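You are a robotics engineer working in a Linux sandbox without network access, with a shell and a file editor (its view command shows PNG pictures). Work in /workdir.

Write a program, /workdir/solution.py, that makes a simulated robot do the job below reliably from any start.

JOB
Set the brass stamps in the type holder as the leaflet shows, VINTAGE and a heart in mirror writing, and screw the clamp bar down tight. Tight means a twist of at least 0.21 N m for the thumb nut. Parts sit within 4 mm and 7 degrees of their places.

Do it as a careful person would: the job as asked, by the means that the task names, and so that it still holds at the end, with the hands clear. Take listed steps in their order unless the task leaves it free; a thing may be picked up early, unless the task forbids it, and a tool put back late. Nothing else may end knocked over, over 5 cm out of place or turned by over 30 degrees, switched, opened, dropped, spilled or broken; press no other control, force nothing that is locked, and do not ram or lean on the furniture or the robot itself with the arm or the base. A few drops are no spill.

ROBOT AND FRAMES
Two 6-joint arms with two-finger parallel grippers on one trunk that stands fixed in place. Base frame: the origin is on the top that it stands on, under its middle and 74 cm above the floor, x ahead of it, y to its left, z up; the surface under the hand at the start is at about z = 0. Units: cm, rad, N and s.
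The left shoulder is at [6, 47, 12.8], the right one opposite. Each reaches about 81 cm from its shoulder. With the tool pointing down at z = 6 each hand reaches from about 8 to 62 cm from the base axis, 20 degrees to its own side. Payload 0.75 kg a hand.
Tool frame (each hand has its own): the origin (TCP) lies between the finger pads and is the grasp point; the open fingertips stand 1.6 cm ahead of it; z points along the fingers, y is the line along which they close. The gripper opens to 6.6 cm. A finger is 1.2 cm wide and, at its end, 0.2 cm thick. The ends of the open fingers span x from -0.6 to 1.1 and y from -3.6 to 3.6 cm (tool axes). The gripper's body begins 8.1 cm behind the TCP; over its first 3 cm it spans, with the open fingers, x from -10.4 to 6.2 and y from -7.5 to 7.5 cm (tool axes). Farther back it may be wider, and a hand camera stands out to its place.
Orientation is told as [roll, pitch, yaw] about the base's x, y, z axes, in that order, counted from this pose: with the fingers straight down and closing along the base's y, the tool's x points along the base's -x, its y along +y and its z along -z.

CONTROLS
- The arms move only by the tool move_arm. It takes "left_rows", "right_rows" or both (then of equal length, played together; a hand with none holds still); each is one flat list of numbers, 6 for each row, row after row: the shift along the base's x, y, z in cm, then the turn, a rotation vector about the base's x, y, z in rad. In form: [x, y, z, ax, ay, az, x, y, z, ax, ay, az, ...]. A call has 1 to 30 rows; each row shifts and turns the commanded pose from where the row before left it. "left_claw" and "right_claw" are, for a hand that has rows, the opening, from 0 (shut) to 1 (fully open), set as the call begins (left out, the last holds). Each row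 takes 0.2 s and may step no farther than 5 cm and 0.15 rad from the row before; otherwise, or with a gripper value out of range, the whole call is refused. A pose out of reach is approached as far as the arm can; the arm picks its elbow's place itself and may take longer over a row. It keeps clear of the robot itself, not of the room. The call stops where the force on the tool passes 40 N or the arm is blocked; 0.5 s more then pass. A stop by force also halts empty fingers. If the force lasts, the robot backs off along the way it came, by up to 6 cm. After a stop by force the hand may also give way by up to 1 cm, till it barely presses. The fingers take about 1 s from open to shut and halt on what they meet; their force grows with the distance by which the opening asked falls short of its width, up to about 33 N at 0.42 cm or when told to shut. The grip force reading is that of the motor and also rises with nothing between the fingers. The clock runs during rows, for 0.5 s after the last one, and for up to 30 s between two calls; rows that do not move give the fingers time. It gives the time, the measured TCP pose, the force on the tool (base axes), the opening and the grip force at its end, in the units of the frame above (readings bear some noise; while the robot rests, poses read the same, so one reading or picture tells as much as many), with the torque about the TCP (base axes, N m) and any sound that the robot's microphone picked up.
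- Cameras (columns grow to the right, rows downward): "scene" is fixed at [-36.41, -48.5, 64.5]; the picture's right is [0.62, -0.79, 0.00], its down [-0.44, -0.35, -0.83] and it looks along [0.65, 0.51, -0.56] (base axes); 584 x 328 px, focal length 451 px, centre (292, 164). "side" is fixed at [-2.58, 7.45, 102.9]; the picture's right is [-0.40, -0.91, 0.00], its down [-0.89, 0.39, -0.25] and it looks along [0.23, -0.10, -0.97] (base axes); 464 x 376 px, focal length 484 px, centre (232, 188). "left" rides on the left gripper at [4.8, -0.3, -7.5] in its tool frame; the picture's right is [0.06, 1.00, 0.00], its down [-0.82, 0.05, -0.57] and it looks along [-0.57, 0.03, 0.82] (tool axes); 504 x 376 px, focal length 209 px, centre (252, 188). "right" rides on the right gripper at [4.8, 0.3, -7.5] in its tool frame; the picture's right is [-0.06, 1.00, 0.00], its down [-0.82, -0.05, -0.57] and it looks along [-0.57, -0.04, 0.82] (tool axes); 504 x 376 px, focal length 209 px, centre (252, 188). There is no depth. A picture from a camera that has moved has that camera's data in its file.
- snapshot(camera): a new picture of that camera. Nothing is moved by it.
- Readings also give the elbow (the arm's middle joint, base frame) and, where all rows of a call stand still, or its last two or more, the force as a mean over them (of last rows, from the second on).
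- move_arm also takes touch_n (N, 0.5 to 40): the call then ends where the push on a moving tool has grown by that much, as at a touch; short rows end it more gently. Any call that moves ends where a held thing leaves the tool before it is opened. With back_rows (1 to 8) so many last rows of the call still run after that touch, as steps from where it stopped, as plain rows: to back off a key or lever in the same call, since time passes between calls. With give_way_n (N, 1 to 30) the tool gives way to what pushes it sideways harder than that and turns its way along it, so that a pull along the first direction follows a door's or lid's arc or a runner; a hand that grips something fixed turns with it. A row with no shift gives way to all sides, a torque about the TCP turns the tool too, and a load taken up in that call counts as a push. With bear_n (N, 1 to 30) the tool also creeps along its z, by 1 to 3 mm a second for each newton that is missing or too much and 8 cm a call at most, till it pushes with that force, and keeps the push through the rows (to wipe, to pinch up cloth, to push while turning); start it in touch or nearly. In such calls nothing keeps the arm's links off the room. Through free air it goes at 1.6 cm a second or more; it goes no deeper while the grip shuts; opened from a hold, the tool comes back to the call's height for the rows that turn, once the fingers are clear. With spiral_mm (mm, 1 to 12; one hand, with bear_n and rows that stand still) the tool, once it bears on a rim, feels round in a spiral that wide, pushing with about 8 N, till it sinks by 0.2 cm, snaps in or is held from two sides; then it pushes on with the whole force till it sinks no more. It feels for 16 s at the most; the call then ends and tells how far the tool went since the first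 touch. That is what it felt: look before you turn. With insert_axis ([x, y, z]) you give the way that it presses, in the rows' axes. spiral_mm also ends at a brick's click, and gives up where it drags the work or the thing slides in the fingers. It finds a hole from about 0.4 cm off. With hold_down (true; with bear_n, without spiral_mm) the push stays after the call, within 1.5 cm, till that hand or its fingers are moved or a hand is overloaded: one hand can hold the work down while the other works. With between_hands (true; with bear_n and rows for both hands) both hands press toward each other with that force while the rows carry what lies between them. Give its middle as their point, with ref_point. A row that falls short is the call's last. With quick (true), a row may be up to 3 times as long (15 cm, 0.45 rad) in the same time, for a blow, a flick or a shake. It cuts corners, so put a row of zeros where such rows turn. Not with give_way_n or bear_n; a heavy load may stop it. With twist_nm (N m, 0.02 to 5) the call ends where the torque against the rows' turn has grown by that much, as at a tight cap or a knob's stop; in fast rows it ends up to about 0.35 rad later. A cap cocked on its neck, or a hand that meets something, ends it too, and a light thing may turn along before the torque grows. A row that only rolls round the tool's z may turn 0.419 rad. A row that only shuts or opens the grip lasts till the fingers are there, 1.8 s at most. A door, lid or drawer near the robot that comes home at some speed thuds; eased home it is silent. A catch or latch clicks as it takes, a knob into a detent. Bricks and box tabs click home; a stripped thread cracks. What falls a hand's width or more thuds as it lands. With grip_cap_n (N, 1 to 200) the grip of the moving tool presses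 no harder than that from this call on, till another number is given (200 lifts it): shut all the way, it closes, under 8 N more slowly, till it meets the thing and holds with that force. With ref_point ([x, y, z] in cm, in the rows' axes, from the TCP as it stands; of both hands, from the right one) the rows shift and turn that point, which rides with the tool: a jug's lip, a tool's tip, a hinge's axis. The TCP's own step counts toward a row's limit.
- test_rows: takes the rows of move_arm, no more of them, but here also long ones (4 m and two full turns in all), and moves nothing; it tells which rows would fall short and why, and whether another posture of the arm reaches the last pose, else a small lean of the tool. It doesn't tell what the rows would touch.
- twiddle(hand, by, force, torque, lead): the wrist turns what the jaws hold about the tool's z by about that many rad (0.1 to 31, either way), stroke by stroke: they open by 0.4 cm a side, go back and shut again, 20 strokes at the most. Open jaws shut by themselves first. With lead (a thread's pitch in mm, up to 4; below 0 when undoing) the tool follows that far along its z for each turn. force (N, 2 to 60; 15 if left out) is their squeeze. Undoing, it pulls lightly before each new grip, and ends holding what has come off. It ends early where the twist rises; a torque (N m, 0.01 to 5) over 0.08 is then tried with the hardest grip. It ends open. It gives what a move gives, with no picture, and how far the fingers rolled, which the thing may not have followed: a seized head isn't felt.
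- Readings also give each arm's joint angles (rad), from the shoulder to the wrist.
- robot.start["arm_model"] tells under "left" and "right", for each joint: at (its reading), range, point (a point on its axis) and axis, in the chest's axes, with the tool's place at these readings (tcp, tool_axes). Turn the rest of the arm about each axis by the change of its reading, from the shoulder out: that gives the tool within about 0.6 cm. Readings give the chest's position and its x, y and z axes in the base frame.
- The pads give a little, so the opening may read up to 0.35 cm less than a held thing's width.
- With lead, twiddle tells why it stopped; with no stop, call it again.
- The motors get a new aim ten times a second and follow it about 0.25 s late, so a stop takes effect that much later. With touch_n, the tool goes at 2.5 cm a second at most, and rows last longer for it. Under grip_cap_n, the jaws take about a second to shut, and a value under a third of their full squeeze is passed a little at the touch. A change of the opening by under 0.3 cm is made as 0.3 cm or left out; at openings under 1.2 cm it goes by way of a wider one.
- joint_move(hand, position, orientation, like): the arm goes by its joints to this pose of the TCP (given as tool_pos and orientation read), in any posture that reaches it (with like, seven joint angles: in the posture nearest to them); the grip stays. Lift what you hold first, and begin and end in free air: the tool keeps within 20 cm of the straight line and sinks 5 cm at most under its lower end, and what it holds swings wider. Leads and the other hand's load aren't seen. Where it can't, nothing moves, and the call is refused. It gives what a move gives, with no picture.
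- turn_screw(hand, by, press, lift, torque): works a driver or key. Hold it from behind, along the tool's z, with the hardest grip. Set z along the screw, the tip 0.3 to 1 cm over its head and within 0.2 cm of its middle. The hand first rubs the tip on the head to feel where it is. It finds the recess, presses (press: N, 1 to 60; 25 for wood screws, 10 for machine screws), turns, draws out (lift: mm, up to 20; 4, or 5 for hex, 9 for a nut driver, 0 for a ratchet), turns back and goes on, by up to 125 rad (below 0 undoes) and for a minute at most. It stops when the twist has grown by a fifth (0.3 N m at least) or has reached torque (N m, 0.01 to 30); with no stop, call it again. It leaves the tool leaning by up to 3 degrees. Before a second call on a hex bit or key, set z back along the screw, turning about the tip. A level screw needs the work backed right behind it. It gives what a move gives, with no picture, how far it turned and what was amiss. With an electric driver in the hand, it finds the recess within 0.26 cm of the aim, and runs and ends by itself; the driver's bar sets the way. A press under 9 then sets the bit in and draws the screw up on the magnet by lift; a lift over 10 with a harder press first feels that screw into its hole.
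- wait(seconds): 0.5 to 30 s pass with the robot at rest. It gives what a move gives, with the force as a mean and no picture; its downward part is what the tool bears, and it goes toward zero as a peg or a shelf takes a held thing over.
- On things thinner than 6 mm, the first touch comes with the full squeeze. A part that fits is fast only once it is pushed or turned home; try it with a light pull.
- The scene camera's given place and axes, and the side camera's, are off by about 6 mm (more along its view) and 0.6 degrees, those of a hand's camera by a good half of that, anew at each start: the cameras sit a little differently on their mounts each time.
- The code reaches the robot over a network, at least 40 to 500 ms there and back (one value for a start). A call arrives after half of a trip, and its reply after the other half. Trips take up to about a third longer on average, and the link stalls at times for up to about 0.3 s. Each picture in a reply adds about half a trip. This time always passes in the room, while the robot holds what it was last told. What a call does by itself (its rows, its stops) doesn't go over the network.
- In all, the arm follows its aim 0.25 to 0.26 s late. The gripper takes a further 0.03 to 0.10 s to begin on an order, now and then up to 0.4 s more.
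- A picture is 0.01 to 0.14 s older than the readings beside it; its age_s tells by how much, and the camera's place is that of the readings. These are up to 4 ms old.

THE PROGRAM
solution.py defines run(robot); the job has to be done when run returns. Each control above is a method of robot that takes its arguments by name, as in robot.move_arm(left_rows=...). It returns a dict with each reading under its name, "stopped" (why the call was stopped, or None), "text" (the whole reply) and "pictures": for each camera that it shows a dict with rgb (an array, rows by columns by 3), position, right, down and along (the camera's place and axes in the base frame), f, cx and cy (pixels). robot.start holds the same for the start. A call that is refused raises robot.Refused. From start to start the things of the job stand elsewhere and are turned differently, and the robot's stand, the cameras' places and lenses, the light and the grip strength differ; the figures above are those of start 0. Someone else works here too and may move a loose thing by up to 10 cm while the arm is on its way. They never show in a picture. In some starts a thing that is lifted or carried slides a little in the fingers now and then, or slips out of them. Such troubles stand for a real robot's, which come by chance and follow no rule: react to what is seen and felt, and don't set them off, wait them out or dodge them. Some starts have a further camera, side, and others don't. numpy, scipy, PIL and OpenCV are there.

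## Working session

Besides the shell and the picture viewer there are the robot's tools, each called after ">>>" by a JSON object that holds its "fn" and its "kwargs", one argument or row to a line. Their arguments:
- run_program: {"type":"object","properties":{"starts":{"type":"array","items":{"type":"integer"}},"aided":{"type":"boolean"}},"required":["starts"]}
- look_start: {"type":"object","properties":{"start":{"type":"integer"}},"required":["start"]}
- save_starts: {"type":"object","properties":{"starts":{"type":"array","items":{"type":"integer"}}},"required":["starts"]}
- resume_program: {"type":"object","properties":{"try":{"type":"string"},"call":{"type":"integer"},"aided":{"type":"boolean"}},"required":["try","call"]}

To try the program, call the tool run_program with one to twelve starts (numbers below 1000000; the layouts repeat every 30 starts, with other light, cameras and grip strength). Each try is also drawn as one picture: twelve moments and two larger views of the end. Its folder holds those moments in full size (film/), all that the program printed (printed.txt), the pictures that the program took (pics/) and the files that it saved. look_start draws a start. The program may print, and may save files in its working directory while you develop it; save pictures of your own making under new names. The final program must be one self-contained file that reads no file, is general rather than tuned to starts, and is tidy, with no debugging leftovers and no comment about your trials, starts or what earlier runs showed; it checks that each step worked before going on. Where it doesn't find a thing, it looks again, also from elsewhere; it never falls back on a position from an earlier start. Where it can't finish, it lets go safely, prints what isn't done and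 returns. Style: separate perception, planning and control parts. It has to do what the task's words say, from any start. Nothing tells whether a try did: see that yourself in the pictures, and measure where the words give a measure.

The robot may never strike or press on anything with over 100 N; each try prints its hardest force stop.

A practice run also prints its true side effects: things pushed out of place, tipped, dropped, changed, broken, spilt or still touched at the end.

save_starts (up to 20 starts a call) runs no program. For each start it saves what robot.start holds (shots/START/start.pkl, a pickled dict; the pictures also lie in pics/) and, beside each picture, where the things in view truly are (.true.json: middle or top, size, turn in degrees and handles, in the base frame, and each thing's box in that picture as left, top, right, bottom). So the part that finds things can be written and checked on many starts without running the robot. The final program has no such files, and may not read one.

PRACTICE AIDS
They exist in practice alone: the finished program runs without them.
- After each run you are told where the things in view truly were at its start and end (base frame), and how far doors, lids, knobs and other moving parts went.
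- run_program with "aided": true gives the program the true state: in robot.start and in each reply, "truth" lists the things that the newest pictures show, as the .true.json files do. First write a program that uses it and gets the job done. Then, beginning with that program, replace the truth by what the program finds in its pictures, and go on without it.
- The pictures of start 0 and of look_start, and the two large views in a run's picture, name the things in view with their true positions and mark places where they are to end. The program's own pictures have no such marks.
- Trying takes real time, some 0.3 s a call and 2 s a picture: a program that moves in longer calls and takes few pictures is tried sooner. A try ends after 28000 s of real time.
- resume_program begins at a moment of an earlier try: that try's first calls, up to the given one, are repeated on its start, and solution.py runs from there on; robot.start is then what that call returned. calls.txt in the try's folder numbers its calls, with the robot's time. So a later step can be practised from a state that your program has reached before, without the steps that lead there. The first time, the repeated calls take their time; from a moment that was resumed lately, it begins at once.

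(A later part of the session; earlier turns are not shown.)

>>> {"fn": "run_program", "kwargs": {
  "starts": [180,182,184,185,186,187,188,189,191,192,193,195],
  "aided": true
}}

```text
start 180: the program ran to its end; ended at 982 s after 460 calls; force stops 0; side effects: none; picture: runs/021_start180/film.png
truly, at the start (base frame, cm): type holder middle [21.0, 5.5, 2.6], turned -90.0 degrees; letter v stamp middle [29.6, 20.5, 2.3], turned -176.0 degrees; letter i stamp middle [15.6, -21.8, 2.3], turned -9.0 degrees; letter n stamp middle [28.6, -28.8, 2.3], turned 141.0 degrees; letter t stamp middle [34.6, -13.2, 2.3], turned 75.0 degrees; letter a stamp middle [14.6, -3.0, 2.3], turned -165.0 degrees; letter g stamp middle [36.0, -0.4, 2.3], turned -28.0 degrees; letter e stamp middle [16.0, -25.6, 2.3], turned 12.0 degrees; heart stamp middle [28.0, 11.0, 2.3], turned 102.0 degrees; blue clamp bar middle [35.1, 34.0, 1.1], turned 177.0 degrees; thumb nut middle [39.0, 26.9, 1.2], turned -171.0 degrees; letter l stamp middle [32.5, -9.5, 2.3], turned -94.0 degrees; letter h stamp middle [32.5, 14.0, 2.3], turned -90.0 degrees; leaflet middle [48.5, 2.0, 13.3], turned -90.0 degrees; type board middle [24.0, 2.0, 0.6], turned -90.0 degrees
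truly, at the end (base frame, cm): type holder middle [21.0, 5.5, 2.6], turned -90.0 degrees; letter v stamp middle [20.9, -8.5, 3.7], turned -90.0 degrees; letter i stamp middle [21.0, -6.9, 3.7], turned -90.0 degrees; letter n stamp middle [21.0, -5.4, 3.7], turned 90.0 degrees; letter t stamp middle [20.9, -3.6, 3.7], turned -90.0 degrees; letter a stamp middle [20.9, -1.7, 3.7], turned -90.0 degrees; letter g stamp middle [21.0, 0.6, 3.7], turned -90.0 degrees; letter e stamp middle [21.0, 2.5, 3.7], turned -90.0 degrees; heart stamp middle [21.0, 4.5, 3.7], turned -90.0 degrees; blue clamp bar middle [21.0, 9.5, 3.0], turned -90.0 degrees; thumb nut middle [21.0, 11.0, 4.1], turned 50.0 degrees; letter h stamp middle [32.5, 14.0, 2.3], turned -90.0 degrees; letter l stamp middle [32.5, -9.5, 2.3], turned -94.0 degrees
[460] Done: the line is set and the clamp is tight.

start 182: the program ran to its end; ended at 925 s after 505 calls; force stops 0; side effects: none; picture: runs/021_start182/film.png
truly, at the start (base frame, cm): type holder middle [26.0, 0.5, 2.6], turned -90.0 degrees; letter v stamp middle [32.5, 7.8, 2.3], turned 144.0 degrees; letter i stamp middle [25.8, -34.7, 1.2], turned -95.0 degrees; letter n stamp middle [35.9, -31.2, 2.3], turned 159.0 degrees; letter t stamp middle [36.3, -1.6, 2.3], turned 96.0 degrees; letter a stamp middle [15.3, -26.4, 2.3], turned 56.0 degrees; letter g stamp middle [32.9, -14.5, 2.3], turned 5.0 degrees; letter e stamp middle [32.2, -22.0, 2.3], turned 153.0 degrees; heart stamp middle [37.8, 13.2, 2.3], turned 153.0 degrees; blue clamp bar middle [18.1, -4.1, 1.6], turned -112.0 degrees; thumb nut middle [40.5, 29.1, 1.2], turned -37.0 degrees; letter l stamp middle [37.5, -14.5, 2.3], turned -94.0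 degrees; letter h stamp middle [37.5, 9.0, 2.3], turned -90.0 degrees; type board middle [29.0, -3.0, 0.6], turned -90.0 degrees; leaflet middle [54.2, -2.2, 13.3], turned -91.0 degrees
truly, at the end (base frame, cm): type holder middle [25.9, 0.6, 2.6], turned -90.0 degrees; letter v stamp middle [25.9, -13.4, 3.7], turned -90.0 degrees; letter i stamp middle [25.9, -11.8, 3.7], turned 90.0 degrees; letter n stamp middle [25.9, -10.3, 3.7], turned 90.0 degrees; letter t stamp middle [25.9, -8.5, 3.7], turned -90.0 degrees; letter a stamp middle [25.9, -6.6, 3.7], turned -90.0 degrees; letter g stamp middle [25.9, -4.4, 3.7], turned -90.0 degrees; letter e stamp middle [25.9, -2.4, 3.7], turned -90.0 degrees; heart stamp middle [25.9, -0.4, 3.7], turned -90.0 degrees; blue clamp bar middle [25.9, 4.7, 3.0], turned -89.0 degrees; thumb nut middle [25.9, 6.1, 4.1], turned -120.0 degrees; letter l stamp middle [37.5, -14.5, 2.3], turned -94.0 degrees; leaflet middle [39.9, 84.0, 13.3], turned -90.0 degrees; letter h stamp middle [37.5, 9.0, 2.3], turned -90.0 degrees
[316] Setback: bar is not where it was
[505] Done: the line is set and the clamp is tight.

start 184: the program ran to its end; ended at 1088 s after 574 calls; force stops 0; side effects: none; picture: runs/021_start184/film.png
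truly, at the start (base frame, cm): type holder middle [17.8, 2.7, 2.6], turned -102.0 degrees; letter v stamp middle [38.3, 21.8, 2.3], turned 88.0 degrees; letter i stamp middle [45.5, -24.2, 1.1], turned 81.0 degrees; letter n stamp middle [29.8, -1.6, 2.3], turned 25.0 degrees; letter t stamp middle [33.2, 4.6, 2.3], turned 115.0 degrees; letter a stamp middle [15.3, -19.8, 2.3], turned 83.0 degrees; letter g stamp middle [34.6, -17.2, 2.3], turned -148.0 degrees; letter e stamp middle [26.1, -27.5, 2.3], turned 132.0 degrees; heart stamp middle [34.4, -0.3, 2.3], turned -150.0 degrees; blue clamp bar middle [27.5, 32.8, 1.6], turned -5.0 degrees; thumb nut middle [31.7, 21.0, 1.7], turned 158.0 degrees; letter h stamp middle [37.5, 14.0, 2.3], turned -90.0 degrees; letter l stamp middle [37.5, -9.5, 2.3], turned -94.0 degrees; type board middle [29.0, 2.0, 0.6], turned -90.0 degrees; leaflet middle [53.7, 1.9, 13.3], turned -90.0 degrees
truly, at the end (base frame, cm): type holder middle [17.7, 2.8, 2.6], turned -102.0 degrees; letter v stamp middle [15.0, -11.0, 3.7], turned -102.0 degrees; letter i stamp middle [15.3, -9.4, 3.7], turned -102.0 degrees; letter n stamp middle [15.6, -7.9, 3.7], turned 78.0 degrees; letter t stamp middle [15.9, -6.1, 3.7], turned -102.0 degrees; letter a stamp middle [16.3, -4.3, 3.7], turned -102.0 degrees; letter g stamp middle [16.7, -2.1, 3.7], turned -102.0 degrees; letter e stamp middle [17.1, -0.2, 3.7], turned -102.0 degrees; heart stamp middle [17.6, 1.8, 3.7], turned -102.0 degrees; blue clamp bar middle [18.6, 6.7, 3.0], turned -102.0 degrees; thumb nut middle [18.8, 8.1, 4.1], turned 51.0 degrees; letter h stamp middle [37.5, 14.0, 2.3], turned -90.0 degrees; letter l stamp middle [37.5, -9.5, 2.3], turned -94.0 degrees
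[125] Setback: the right arm was stopped: stopped in row 4 (right hand): the held thing left the tool; the commanded pose is now the measured one
[143] Setback: the right arm was stopped: stopped in row 4 (right hand): the held thing left the tool; the commanded pose is now the measured one
[373] Setback: the right arm was stopped: stopped in row 4 (right hand): the held thing left the tool; the commanded pose is now the measured one
[574] Done: the line is set and the clamp is tight.

start 185: the program ran to its end; ended at 926 s after 555 calls; force stops 0; side effects: none; picture: runs/021_start185/film.png
truly, at the start (base frame, cm): type holder middle [14.9, -10.0, 2.6], turned 78.0 degrees; letter v stamp middle [33.0, 15.6, 2.3], turned -171.0 degrees; letter i stamp middle [40.5, -26.9, 2.3], turned 141.0 degrees; letter n stamp middle [46.0, -30.0, 1.1], turned -93.0 degrees; letter t stamp middle [33.4, 6.8, 2.3], turned -60.0 degrees; letter a stamp middle [27.7, -20.0, 2.3], turned 10.0 degrees; letter g stamp middle [33.0, -18.3, 2.3], turned 175.0 degrees; letter e stamp middle [29.1, 0.6, 2.3], turned -55.0 degrees; heart stamp middle [35.8, -4.6, 2.3], turned 140.0 degrees; blue clamp bar middle [30.3, 26.6, 1.6], turned 128.0 degrees; thumb nut middle [22.2, 25.7, 1.7], turned 158.0 degrees; letter h stamp middle [37.5, 9.0, 2.3], turned -90.0 degrees; type board middle [29.0, -3.0, 0.6], turned -90.0 degrees; letter l stamp middle [37.5, -14.5, 2.3], turned -94.0 degrees; leaflet middle [53.5, -3.0, 13.3], turned -90.0 degrees
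truly, at the end (base frame, cm): type holder middle [14.9, -10.0, 2.6], turned 78.0 degrees; letter v stamp middle [17.8, 3.7, 3.7], turned 78.0 degrees; letter i stamp middle [17.4, 2.1, 3.7], turned -102.0 degrees; letter n stamp middle [17.1, 0.6, 3.7], turned 78.0 degrees; letter t stamp middle [16.8, -1.1, 3.7], turned 78.0 degrees; letter a stamp middle [16.4, -3.0, 3.7], turned 78.0 degrees; letter g stamp middle [15.9, -5.2, 3.7], turned 78.0 degrees; letter e stamp middle [15.6, -7.1, 3.7], turned 78.0 degrees; heart stamp middle [15.1, -9.0, 3.7], turned 78.0 degrees; blue clamp bar middle [14.0, -14.0, 3.0], turned 78.0 degrees; thumb nut middle [13.8, -15.4, 4.1], turned 59.0 degrees; letter l stamp middle [37.5, -14.5, 2.3], turned -94.0 degrees; letter h stamp middle [37.5, 9.0, 2.3], turned -90.0 degrees
[136] Setback: the right arm was stopped: stopped in row 5 (right hand): the held thing left the tool; the commanded pose is now the measured one
[555] Done: the line is set and the clamp is tight.

start 186: the program ran to its end; ended at 1004 s after 506 calls; force stops 0; side effects: none; picture: runs/021_start186/film.png
truly, at the start (base frame, cm): type holder middle [17.3, -2.9, 2.6], turned -91.0 degrees; letter v stamp middle [28.6, -4.6, 2.3], turned -30.0 degrees; letter i stamp middle [11.2, -27.9, 2.3], turned 59.0 degrees; letter n stamp middle [23.8, -13.4, 2.3], turned -108.0 degrees; letter t stamp middle [35.7, 3.3, 2.3], turned -68.0 degrees; letter a stamp middle [37.4, -28.3, 2.3], turned 121.0 degrees; letter g stamp middle [34.7, -19.2, 2.3], turned -39.0 degrees; letter e stamp middle [15.2, -25.3, 2.3], turned -36.0 degrees; heart stamp middle [28.2, 3.9, 2.3], turned 106.0 degrees; blue clamp bar middle [33.3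, 28.4, 1.5], turned -21.0 degrees; thumb nut middle [23.1, 18.7, 1.7], turned -156.0 degrees; letter l stamp middle [32.5, -14.5, 2.3], turned -94.0 degrees; letter h stamp middle [32.5, 9.0, 2.3], turned -90.0 degrees; type board middle [24.0, -3.0, 0.6], turned -90.0 degrees; leaflet middle [48.5, -3.0, 13.3], turned -90.0 degrees
truly, at the end (base frame, cm): type holder middle [17.3, -3.0, 2.6], turned -91.0 degrees; letter v stamp middle [17.1, -17.0, 3.7], turned -91.0 degrees; letter i stamp middle [17.1, -15.4, 3.7], turned -91.0 degrees; letter n stamp middle [17.1, -13.8, 3.7], turned 89.0 degrees; letter t stamp middle [17.2, -12.1, 3.7], turned -91.0 degrees; letter a stamp middle [17.2, -10.1, 3.7], turned -91.0 degrees; letter g stamp middle [17.2, -7.9, 3.7], turned -91.0 degrees; letter e stamp middle [17.2, -6.0, 3.7], turned -91.0 degrees; heart stamp middle [17.3, -3.9, 3.7], turned -91.0 degrees; blue clamp bar middle [17.4, 1.1, 3.0], turned -91.0 degrees; thumb nut middle [17.4, 2.5, 4.1], turned 88.0 degrees; letter l stamp middle [32.5, -14.5, 2.3], turned -94.0 degrees; leaflet middle [34.9, 84.0, 13.3], turned -90.0 degrees; letter h stamp middle [32.5, 9.0, 2.3], turned -90.0 degrees
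[129] Setback: I is not where it was
[506] Done: the line is set and the clamp is tight.

start 187: the program ran to its end; ended at 876 s after 507 calls; force stops 0; side effects: none; picture: runs/021_start187/film.png
truly, at the start (base frame, cm): type holder middle [16.7, -4.4, 2.6], turned 66.0 degrees; letter v stamp middle [31.4, 2.0, 2.3], turned -90.0 degrees; letter i stamp middle [27.2, -26.6, 2.3], turned 10.0 degrees; letter n stamp middle [23.4, -32.9, 2.3], turned -22.0 degrees; letter t stamp middle [34.4, -9.8, 2.3], turned -78.0 degrees; letter a stamp middle [33.3, -30.2, 2.3], turned -71.0 degrees; letter g stamp middle [31.3, -21.0, 2.3], turned -95.0 degrees; letter e stamp middle [29.1, -32.5, 2.3], turned -23.0 degrees; heart stamp middle [35.7, -18.1, 2.3], turned -91.0 degrees; blue clamp bar middle [26.6, 18.5, 1.6], turned 9.0 degrees; thumb nut middle [19.4, 24.9, 1.7], turned 101.0 degrees; letter h stamp middle [31.9, 8.0, 2.3], turned -90.0 degrees; leaflet middle [49.4, -4.8, 13.3], turned -90.0 degrees; letter l stamp middle [31.8, -15.5, 2.3], turned -95.0 degrees; type board middle [23.4, -4.0, 0.6], turned -90.0 degrees
truly, at the end (base frame, cm): type holder middle [16.7, -4.4, 2.6], turned 66.0 degrees; letter v stamp middle [22.5, 8.3, 3.7], turned 66.0 degrees; letter i stamp middle [21.8, 6.9, 3.7], turned 66.0 degrees; letter n stamp middle [21.2, 5.5, 3.7], turned 66.0 degrees; letter t stamp middle [20.5, 3.9, 3.7], turned 66.0 degrees; letter a stamp middle [19.7, 2.1, 3.7], turned 66.0 degrees; letter g stamp middle [18.8, 0.1, 3.7], turned 66.0 degrees; letter e stamp middle [17.9, -1.7, 3.7], turned 66.0 degrees; heart stamp middle [17.1, -3.5, 3.7], turned 66.0 degrees; blue clamp bar middle [15.0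, -8.0, 3.0], turned 65.0 degrees; thumb nut middle [14.5, -9.4, 4.1], turned -13.0 degrees; letter l stamp middle [31.8, -15.5, 2.3], turned -95.0 degrees; letter h stamp middle [31.9, 8.0, 2.3], turned -90.0 degrees
[507] Done: the line is set and the clamp is tight.

start 188: the program ran to its end; ended at 1228 s after 642 calls; force stops 0; side effects: none; picture: runs/021_start188/film.png
truly, at the start (base frame, cm): type holder middle [29.9, -8.0, 2.6], turned 93.0 degrees; letter v stamp middle [41.7, -4.0, 2.3], turned 169.0 degrees; letter i stamp middle [21.6, -20.4, 2.3], turned -140.0 degrees; letter n stamp middle [35.5, -41.3, 0.9], turned 136.0 degrees; letter t stamp middle [42.8, -9.3, 2.3], turned 8.0 degrees; letter a stamp middle [25.5, -38.4, 2.3], turned 47.0 degrees; letter g stamp middle [37.6, -3.6, 2.3], turned -73.0 degrees; letter e stamp middle [36.5, -16.3, 2.3], turned -150.0 degrees; heart stamp middle [38.9, -25.4, 2.3], turned 37.0 degrees; blue clamp bar middle [42.0, 14.5, 1.6], turned -86.0 degrees; thumb nut middle [37.7, 23.8, 1.3], turned -177.0 degrees; letter l stamp middle [42.5, -19.5, 2.3], turned -94.0 degrees; letter h stamp middle [42.5, 4.0, 2.3], turned -90.0 degrees; type board middle [34.0, -8.0, 0.6], turned -90.0 degrees; leaflet middle [58.6, -8.4, 13.3], turned -90.0 degrees
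truly, at the end (base frame, cm): type holder middle [29.9, -8.0, 2.6], turned 93.0 degrees; letter v stamp middle [29.3, 6.0, 3.7], turned 93.0 degrees; letter i stamp middle [29.4, 4.4, 3.7], turned 93.0 degrees; letter n stamp middle [29.4, 2.9, 3.7], turned -87.0 degrees; letter t stamp middle [29.6, 1.1, 3.7], turned 93.0 degrees; letter a stamp middle [29.6, -0.8, 3.7], turned 93.0 degrees; letter g stamp middle [29.8, -3.1, 3.7], turned 93.0 degrees; letter e stamp middle [29.8, -5.0, 3.7], turned 93.0 degrees; heart stamp middle [29.9, -7.0, 3.7], turned 93.0 degrees; blue clamp bar middle [30.1, -12.0, 3.0], turned 92.0 degrees; thumb nut middle [30.2, -13.5, 4.1], turned 24.0 degrees; letter l stamp middle [42.5, -19.5, 2.3], turned -94.0 degrees; type board middle [34.0, -8.0, 0.6], turned -90.0 degrees
[219] Setback: T is not where it was
[642] Done: the line is set and the clamp is tight.

start 189: the program ran to its end; ended at 1145 s after 607 calls; force stops 0; side effects: none; picture: runs/021_start189/film.png
truly, at the start (base frame, cm): type holder middle [18.3, 11.5, 2.6], turned 94.0 degrees; letter v stamp middle [32.8, -4.2, 2.3], turned 112.0 degrees; letter i stamp middle [26.4, -24.5, 2.3], turned -159.0 degrees; letter n stamp middle [26.4, -15.7, 2.3], turned 180.0 degrees; letter t stamp middle [38.9, 1.0, 2.3], turned 88.0 degrees; letter a stamp middle [39.2, -22.2, 2.3], turned 171.0 degrees; letter g stamp middle [39.5, 6.5, 2.3], turned 162.0 degrees; letter e stamp middle [18.5, -21.8, 2.3], turned -158.0 degrees; heart stamp middle [34.8, 8.8, 2.3], turned -122.0 degrees; blue clamp bar middle [36.0, 33.4, 1.5], turned 104.0 degrees; thumb nut middle [34.3, 24.0, 1.7], turned -178.0 degrees; letter l stamp middle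 [37.5, -9.5, 2.3], turned -94.0 degrees; type board middle [29.0, 2.0, 0.6], turned -90.0 degrees; leaflet middle [54.1, -0.3, 13.3], turned -90.0 degrees; letter h stamp middle [37.5, 14.0, 2.3], turned -90.0 degrees
truly, at the end (base frame, cm): type holder middle [18.2, 11.5, 2.6], turned 93.0 degrees; letter v stamp middle [17.5, 25.5, 3.7], turned 93.0 degrees; letter i stamp middle [17.6, 23.9, 3.7], turned -87.0 degrees; letter n stamp middle [17.6, 22.3, 3.7], turned -87.0 degrees; letter t stamp middle [17.7, 20.6, 3.7], turned 93.0 degrees; letter a stamp middle [17.8, 18.6, 3.7], turned 93.0 degrees; letter g stamp middle [17.9, 16.4, 3.7], turned 93.0 degrees; letter e stamp middle [18.1, 14.5, 3.7], turned 93.0 degrees; heart stamp middle [18.1, 12.5, 3.7], turned 93.0 degrees; blue clamp bar middle [18.4, 7.5, 3.0], turned 94.0 degrees; thumb nut middle [18.5, 6.0, 4.1], turned 42.0 degrees; letter h stamp middle [37.5, 14.0, 2.3], turned -90.0 degrees; letter l stamp middle [37.5, -9.5, 2.3], turned -94.0 degrees
[145] Setback: the right arm was stopped: stopped in row 5 (right hand): the held thing left the tool; the commanded pose is now the measured one
[202] Setback: the right arm was stopped: stopped in row 1 (right hand): the held thing left the tool; the commanded pose is now the measured one
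[332] Setback: the left arm was stopped: stopped in row 5 (left hand): the held thing left the tool; the commanded pose is now the measured one
[607] Done: the line is set and the clamp is tight.

start 191: the program ran to its end; ended at 1595 s after 961 calls; force stops 0; side effects: type g is still touched; picture: runs/021_start191/film.png
truly, at the start (base frame, cm): type holder middle [26.0, 10.5, 2.6], turned -90.0 degrees; letter v stamp middle [33.3, -3.1, 2.3], turned -158.0 degrees; letter i stamp middle [25.3, -21.2, 2.3], turned -168.0 degrees; letter n stamp middle [15.7, -4.7, 2.3], turned -97.0 degrees; letter t stamp middle [40.5, -0.5, 2.3], turned 4.0 degrees; letter a stamp middle [45.0, -20.7, 1.1], turned 69.0 degrees; letter g stamp middle [40.0, -12.1, 2.3], turned 135.0 degrees; letter e stamp middle [20.1, -19.0, 2.3], turned -114.0 degrees; heart stamp middle [33.7, 6.6, 2.3], turned -41.0 degrees; blue clamp bar middle [26.9, 33.4, 1.6], turned 161.0 degrees; thumb nut middle [38.8, 39.1, 1.2], turned 29.0 degrees; letter l stamp middle [37.5, -4.5, 2.3], turned -94.0 degrees; letter h stamp middle [37.5, 19.0, 2.3], turned -90.0 degrees; type board middle [29.0, 7.0, 0.6], turned -90.0 degrees; leaflet middle [53.5, 7.0, 13.3], turned -90.0 degrees
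truly, at the end (base frame, cm): type holder middle [26.0, 10.5, 2.6], turned -90.0 degrees; letter v stamp middle [26.0, -3.5, 3.7], turned -90.0 degrees; letter i stamp middle [26.0, -1.9, 3.7], turned 90.0 degrees; letter n stamp middle [26.0, -0.4, 3.7], turned 90.0 degrees; letter t stamp middle [26.0, 1.4, 3.7], turned -90.0 degrees; letter a stamp middle [45.0, -20.7, 1.1], turned 69.0 degrees; letter g stamp middle [26.1, -45.7, 18.4], turned -90.0 degrees; letter e stamp middle [20.1, -19.0, 2.3], turned -114.0 degrees; heart stamp middle [33.7, 6.6, 2.3], turned -41.0 degrees; blue clamp bar middle [26.9, 33.4, 1.6], turned 161.0 degrees; thumb nut middle [38.8, 39.1, 1.2], turned 29.0 degrees; letter h stamp middle [37.5, 19.0, 2.3], turned -90.0 degrees; type board middle [29.0, 7.0, 0.6], turned -90.0 degrees
[294] Setback: something lies where A was to be put down
[346] Setback: there is no room to put A down
[397] Setback: there is no room to put A down
[448] Setback: there is no room to put A down
[499] Setback: there is no room to put A down
[550] Setback: there is no room to put A down
[601] Setback: there is no room to put A down
[652] Setback: there is no room to put A down
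[703] Setback: there is no room to put A down
[754] Setback: there is no room to put A down
[805] Setback: there is no room to put A down
[856] Setback: there is no room to put A down
[907] Setback: there is no room to put A down
[958] Setback: there is no room to put A down
[960] Setback: there is no room to put A down
[961] Not done: A is not in its place; G is not in its place; E is not in its place; heart is not in its place; bar is not in its place; nut is not in its place; the nut is not tight

start 192: the program ran to its end; ended at 1056 s after 541 calls; force stops 0; side effects: none; picture: runs/021_start192/film.png
truly, at the start (base frame, cm): type holder middle [21.7, 9.1, 2.6], turned -95.0 degrees; letter v stamp middle [41.1, -15.9, 2.3], turned -164.0 degrees; letter i stamp middle [14.2, -22.3, 1.2], turned 177.0 degrees; letter n stamp middle [28.8, -26.6, 2.3], turned -148.0 degrees; letter t stamp middle [32.6, -9.8, 2.3], turned -18.0 degrees; letter a stamp middle [15.5, -27.7, 2.3], turned 95.0 degrees; letter g stamp middle [35.8, -21.1, 2.3], turned 68.0 degrees; letter e stamp middle [21.5, -36.0, 0.8], turned 169.0 degrees; heart stamp middle [40.6, -8.6, 2.3], turned 164.0 degrees; blue clamp bar middle [37.0, 19.5, 1.6], turned -86.0 degrees; thumb nut middle [29.9, 25.9, 1.7], turned 171.0 degrees; letter h stamp middle [37.5, 9.0, 2.3], turned -90.0 degrees; letter l stamp middle [37.5, -14.5, 2.3], turned -94.0 degrees; type board middle [29.0, -3.0, 0.6], turned -90.0 degrees; leaflet middle [53.5, -3.0, 13.3], turned -90.0 degrees
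truly, at the end (base frame, cm): type holder middle [21.8, 8.9, 2.6], turned -95.0 degrees; letter v stamp middle [20.6, -5.0, 3.7], turned -95.0 degrees; letter i stamp middle [20.7, -3.4, 3.7], turned 85.0 degrees; letter n stamp middle [20.8, -1.9, 3.7], turned -95.0 degrees; letter t stamp middle [21.0, -0.1, 3.7], turned -95.0 degrees; letter a stamp middle [21.2, 1.8, 3.7], turned -95.0 degrees; letter g stamp middle [21.4, 4.0, 3.7], turned -95.0 degrees; letter e stamp middle [21.6, 5.9, 3.7], turned -95.0 degrees; heart stamp middle [21.7, 8.0, 3.7], turned -95.0 degrees; blue clamp bar middle [22.1, 12.9, 3.0], turned -95.0 degrees; thumb nut middle [22.3, 14.4, 4.1], turned 40.0 degrees; letter l stamp middle [37.5, -14.6, 2.3], turned -94.0 degrees; letter h stamp middle [37.5, 8.9, 2.3], turned -90.0 degrees
[541] Done: the line is set and the clamp is tight.

start 193: the program ran to its end; ended at 893 s after 520 calls; force stops 0; side effects: none; picture: runs/021_start193/film.png
truly, at the start (base frame, cm): type holder middle [26.0, 5.5, 2.6], turned -90.0 degrees; letter v stamp middle [39.2, -3.0, 2.3], turned 99.0 degrees; letter i stamp middle [19.4, -8.4, 2.3], turned 80.0 degrees; letter n stamp middle [23.0, -13.9, 2.3], turned 17.0 degrees; letter t stamp middle [38.6, 19.6, 2.3], turned -67.0 degrees; letter a stamp middle [23.0, -27.5, 2.3], turned 134.0 degrees; letter g stamp middle [39.8, -14.7, 2.3], turned -118.0 degrees; letter e stamp middle [16.4, -12.9, 2.3], turned 54.0 degrees; heart stamp middle [33.4, -9.0, 2.3], turned -161.0 degrees; blue clamp bar middle [44.0, 28.9, 1.4], turned -23.0 degrees; thumb nut middle [22.4, 26.6, 1.7], turned 177.0 degrees; letter l stamp middle [37.5, -9.5, 2.3], turned -94.0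 degrees; type board middle [29.0, 2.0, 0.6], turned -90.0 degrees; leaflet middle [53.8, 2.3, 13.3], turned -90.0 degrees; letter h stamp middle [37.5, 14.0, 2.3], turned -90.0 degrees
truly, at the end (base frame, cm): type holder middle [26.0, 5.5, 2.6], turned -90.0 degrees; letter v stamp middle [26.0, -8.5, 3.7], turned -90.0 degrees; letter i stamp middle [26.0, -6.9, 3.7], turned -90.0 degrees; letter n stamp middle [25.9, -5.4, 3.7], turned -90.0 degrees; letter t stamp middle [26.0, -3.6, 3.7], turned -90.0 degrees; letter a stamp middle [26.0, -1.7, 3.7], turned -90.0 degrees; letter g stamp middle [26.0, 0.6, 3.7], turned -90.0 degrees; letter e stamp middle [26.0, 2.5, 3.7], turned -90.0 degrees; heart stamp middle [26.0, 4.5, 3.7], turned -90.0 degrees; blue clamp bar middle [26.0, 9.5, 3.0], turned -90.0 degrees; thumb nut middle [26.0, 11.0, 4.1], turned 74.0 degrees; letter h stamp middle [37.5, 14.0, 2.3], turned -90.0 degrees; letter l stamp middle [37.5, -9.5, 2.3], turned -94.0 degrees
[520] Done: the line is set and the clamp is tight.

start 195: the program ran to its end; ended at 1002 s after 535 calls; force stops 0; side effects: none; picture: runs/021_start195/film.png
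truly, at the start (base frame, cm): type holder middle [21.0, 5.5, 2.6], turned -90.0 degrees; letter v stamp middle [35.3, 8.2, 2.3], turned 104.0 degrees; letter i stamp middle [37.6, -21.5, 2.3], turned -62.0 degrees; letter n stamp middle [24.6, -14.0, 2.3], turned 130.0 degrees; letter t stamp middle [31.1, 18.7, 2.3], turned 25.0 degrees; letter a stamp middle [29.0, -31.7, 1.1], turned 164.0 degrees; letter g stamp middle [28.4, 10.4, 2.3], turned -14.0 degrees; letter e stamp middle [15.1, -2.0, 2.3], turned -83.0 degrees; heart stamp middle [36.0, 2.0, 2.3], turned -109.0 degrees; blue clamp bar middle [32.7, 30.1, 1.6], turned -111.0 degrees; thumb nut middle [14.3, 16.8, 1.7], turned -62.0 degrees; letter l stamp middle [32.5, -9.5, 2.3], turned -94.0 degrees; leaflet middle [48.5, 2.0, 13.3], turned -90.0 degrees; letter h stamp middle [32.5, 14.0, 2.3], turned -90.0 degrees; type board middle [24.0, 2.0, 0.6], turned -90.0 degrees
truly, at the end (base frame, cm): type holder middle [21.0, 5.5, 2.6], turned -90.0 degrees; letter v stamp middle [20.9, -8.5, 3.7], turned -90.0 degrees; letter i stamp middle [21.0, -6.9, 3.7], turned 90.0 degrees; letter n stamp middle [21.0, -5.4, 3.7], turned -90.0 degrees; letter t stamp middle [21.0, -3.6, 3.7], turned -90.0 degrees; letter a stamp middle [21.0, -1.7, 3.7], turned -90.0 degrees; letter g stamp middle [21.0, 0.6, 3.7], turned -90.0 degrees; letter e stamp middle [21.0, 2.5, 3.7], turned -90.0 degrees; heart stamp middle [21.0, 4.5, 3.7], turned -90.0 degrees; blue clamp bar middle [21.0, 9.5, 3.0], turned -90.0 degrees; thumb nut middle [21.0, 11.0, 4.1], turned -157.0 degrees; letter h stamp middle [32.5, 14.0, 2.3], turned -90.0 degrees; letter l stamp middle [32.5, -9.5, 2.3], turned -94.0 degrees
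[535] Done: the line is set and the clamp is tight.
```

```bash
cd /workdir; grep -v "lined\|lower" runs/021_start191/trace.txt | awk '$1<135 || ($1>275 && $1<350)' | cut -c1-230; grep -h -A4 "inspected" runs/015_start71/trace.txt | head -20 | cut -c1-200
```

```text
  18 survey
  67 survey done: holder [25.08 10.58  1.12] yaw -90 tilt 0 sought ['N', 'T', 'A', 'G', 'bar', 'nut'] unknown [[26.0, 34.0], [39.0, 40.0], [45.0, -20.0], [40.0, -0.0], [39.0, -12.0], [16.0, -4.0]]
  77 inspected [26.11 33.7   1.82] sought ['N', 'T', 'A', 'G', 'nut'] unknown [[39.0, 40.0], [45.0, -20.0], [40.0, -0.0], [39.0, -12.0], [16.0, -4.0]]
  77       [25.78 33.48  1.71] yaw 162 tilt 1 | bar [-23.04   0.85   0.59] yaw -108 tilt 1 | true [-22.9   0.9] z 0.48 yaw -109 tilt 0
  83       track True {'board': (86, 88), 'holder': (98, 124)} [ 0.02 -0.19  0.  ]
  86 inspected [38.54 39.61  0.76] sought ['N', 'T', 'A', 'G'] unknown [[45.0, -20.0], [40.0, -0.0], [39.0, -12.0], [16.0, -4.0]]
  86       [37.75 39.19  1.3 ] yaw -124 tilt 32 | nut [-28.85  13.15   0.18] yaw -34 tilt 32 | true [-28.6  12.8] z 0.08 yaw 119 tilt 27
  96 inspected [ 44.74 -20.37   0.7 ] sought ['N', 'T', 'A'] unknown [[40.0, -0.0], [39.0, -12.0], [16.0, -4.0]]
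  96       [ 44.1  -20.63   1.16] yaw -19 tilt 90 | G [31.   18.98  0.04] yaw 70 tilt 90 | true [22.6 14. ] z 1.18 yaw -135 tilt 0
  99       track True {'board': (26, 27), 'holder': (134, 134)} [ 0.12  0.3  -0.  ]
 104 inspected [40.24 -0.13  1.82] sought ['N', 'A'] unknown [[39.0, -12.0], [16.0, -4.0]]
 104       [39.62 -0.39  2.3 ] yaw 4 tilt 0 | T [10.97 14.53  1.18] yaw 94 tilt 0 | true [11.  14.5] z 1.18 yaw 94 tilt 0
 113 inspected [ 39.41 -11.73   1.82] sought ['N'] unknown [[16.0, -4.0]]
 113       [ 39.11 -11.98   2.26] yaw 45 tilt 180 | A [22.58 13.94  1.14] yaw 135 tilt 180 | true [31.2 19. ] z -0.02 yaw 159 tilt 90
 124 inspected [15.5  -4.27  1.82] sought [] unknown []
 124       [14.74 -4.72  2.29] yaw 83 tilt 0 | N [ 15.21 -10.27   1.17] yaw 173 tilt 0 | true [ 15.2 -10.3] z 1.18 yaw -7 tilt 0
 126 PICK V right [32.49 -3.01  2.3 ] yaw -157 tilt 0 lean 0 open 4.0 cost 0.1 -> seat
 282 inspected [ 25.   -12.     2.22] sought [] unknown []
 282       [ 25.04 -12.     2.26] yaw -76 tilt 180 | A [22.53 -0.06  1.14] yaw 14 tilt 180 | true [31.2 19. ] z -0.02 yaw 159 tilt 90
 282    check A [22.53 -0.06  1.14] yaw 14 tilt 180 | true [31.2 19. ] z -0.02 yaw 159 tilt 90
 282 PICK A right [ 25.04 -12.     2.26] yaw -76 tilt 180 lean 40 open 4.0 cost 2.2 -> [ 25.   -12.     2.22] yaw -16 tilt 90
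 289    held [ 0.22 -0.    1.11] want [0.27 0.   1.2 ] w 2.23 f 32.9
 291       in hand True fit [ 0.11 -0.31 -1.45] sup 0.63 SLID [ 0.21  0.43 23.08] wide 0.84
 293       in hand True fit [ 0.1   0.03 10.51] sup 0.59  wide 0.69
 294 !!!! Setback: something lies where A was to be put down
 296 survey
 324       in hand True fit [ 0.12 -0.07  5.14] sup 0.92 SLID [ 0.12 -0.07  5.14] 
 326       in hand True fit [0.   0.06 3.37] sup 0.34  wide 0.93
 328       in hand True fit [ 0.06 -0.65 -7.57] sup 0.88  
 330       in hand True fit [-0.01  0.04  1.67] sup 0.29  wide 0.77
 332       in hand True fit [-0.06  0.06 -1.72] sup 0.50  wide 0.94
 334       in hand True fit [-0.02 -0.37 -7.27] sup 0.64  wide 0.92
 336       in hand True fit [-0.06  0.05 -1.84] sup 0.53  wide 0.92
 338       in hand True fit [ 0.06 -0.04  2.54] sup 0.86  
 340       in hand True fit [0.01 0.02 2.16] sup 0.39  wide 0.92
 342       in hand True fit [-0.04  0.02 -2.39] sup 0.48  wide 0.94
 344       in hand True fit [0.01 0.02 1.81] sup 0.41  wide 0.94
 346       in hand True fit [0.02 0.02 2.62] sup 0.39  wide 0.94
 346       confirm bar True [ 0.08 -0.06 -0.  ] 0.66
 346       confirm nut True [ 0.09 -0.02 -0.12] 0.77
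 346 survey done: holder [25.03 10.53  1.12] yaw -90 tilt 0 sought [] unknown []
 346 !!!! Setback: there is no room to put A down
 347 survey
  77 inspected [25.88 33.76  1.82] sought ['T', 'A', 'G', 'nut'] unknown [[44.0, -20.0], [38.0, 39.0], [40.0, -12.0], [41.0, 0.0]]
  77       [25.64 33.52  1.66] yaw 162 tilt 0 | bar [-22.98   0.92   0.54] yaw -108 tilt 0 | true [-22.9   0.9] z 0.48 yaw -109 tilt 0
  87 inspected [ 43.81 -20.08   0.9 ] sought ['T', 'A', 'G', 'nut'] unknown [[44.0, -21.0], [38.0, 39.0], [40.0, -12.0], [41.0, 0.0]]
  96       track True {'board': (59, 60), 'holder': (125, 145)} [-0.18 -0.17  0.  ]
  97 inspected [38.02 39.36  0.85] sought ['T', 'A', 'G'] unknown [[44.0, -21.0], [40.0, -12.0], [41.0, 0.0]]
  97       [37.54 39.27  1.29] yaw -10 tilt 31 | nut [-28.79  12.88   0.17] yaw 79 tilt 31 | true [-28.6  12.8] z 0.08 yaw 119 tilt 27
 100       track True {'board': (71, 74), 'holder': (39, 50)} [ 0.14  0.1  -0.  ]
 107 inspected [ 40.06 -11.68   1.82] sought ['T', 'A'] unknown [[44.0, -21.0], [41.0, 0.0]]
 107       [ 39.09 -11.91   2.33] yaw 134 tilt 0 | G [22.53 14.05  1.21] yaw -137 tilt 0 | true [22.6 14. ] z 1.18 yaw -135 tilt 0
 115 inspected [40.51  0.22  1.82] sought ['A'] unknown [[44.0, -21.0]]
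 115       [39.54 -0.34  2.3 ] yaw 4 tilt 0 | T [11.09 14.5   1.18] yaw 94 tilt 0 | true [11.  14.5] z 1.18 yaw 94 tilt 0
 115 !!!! Setback: not found: A
 115 survey
 165       confirm bar True [ 0.09 -0.02 -0.  ] 0.74
--
 175 inspected [ 45.31 -26.47   0.7 ] sought [] unknown []
 175       [ 44.77 -26.7    1.13] yaw 65 tilt 90 | A [37.38 19.75  0.01] yaw 155 tilt 90 | true [37.4 19.6] z -0.02 yaw 156 tilt 90
 175 PICK V right [32.37 -3.    2.34] yaw -158 tilt 0 lean 0 open 4.0 cost 0.1 -> seat
 183       in hand True fit [0.02 0.1  0.81] sup 0.98  
 184    held [0.27 0.   1.59] want [0.27 0.   1.6 ] w 2.11 f 33.3
```

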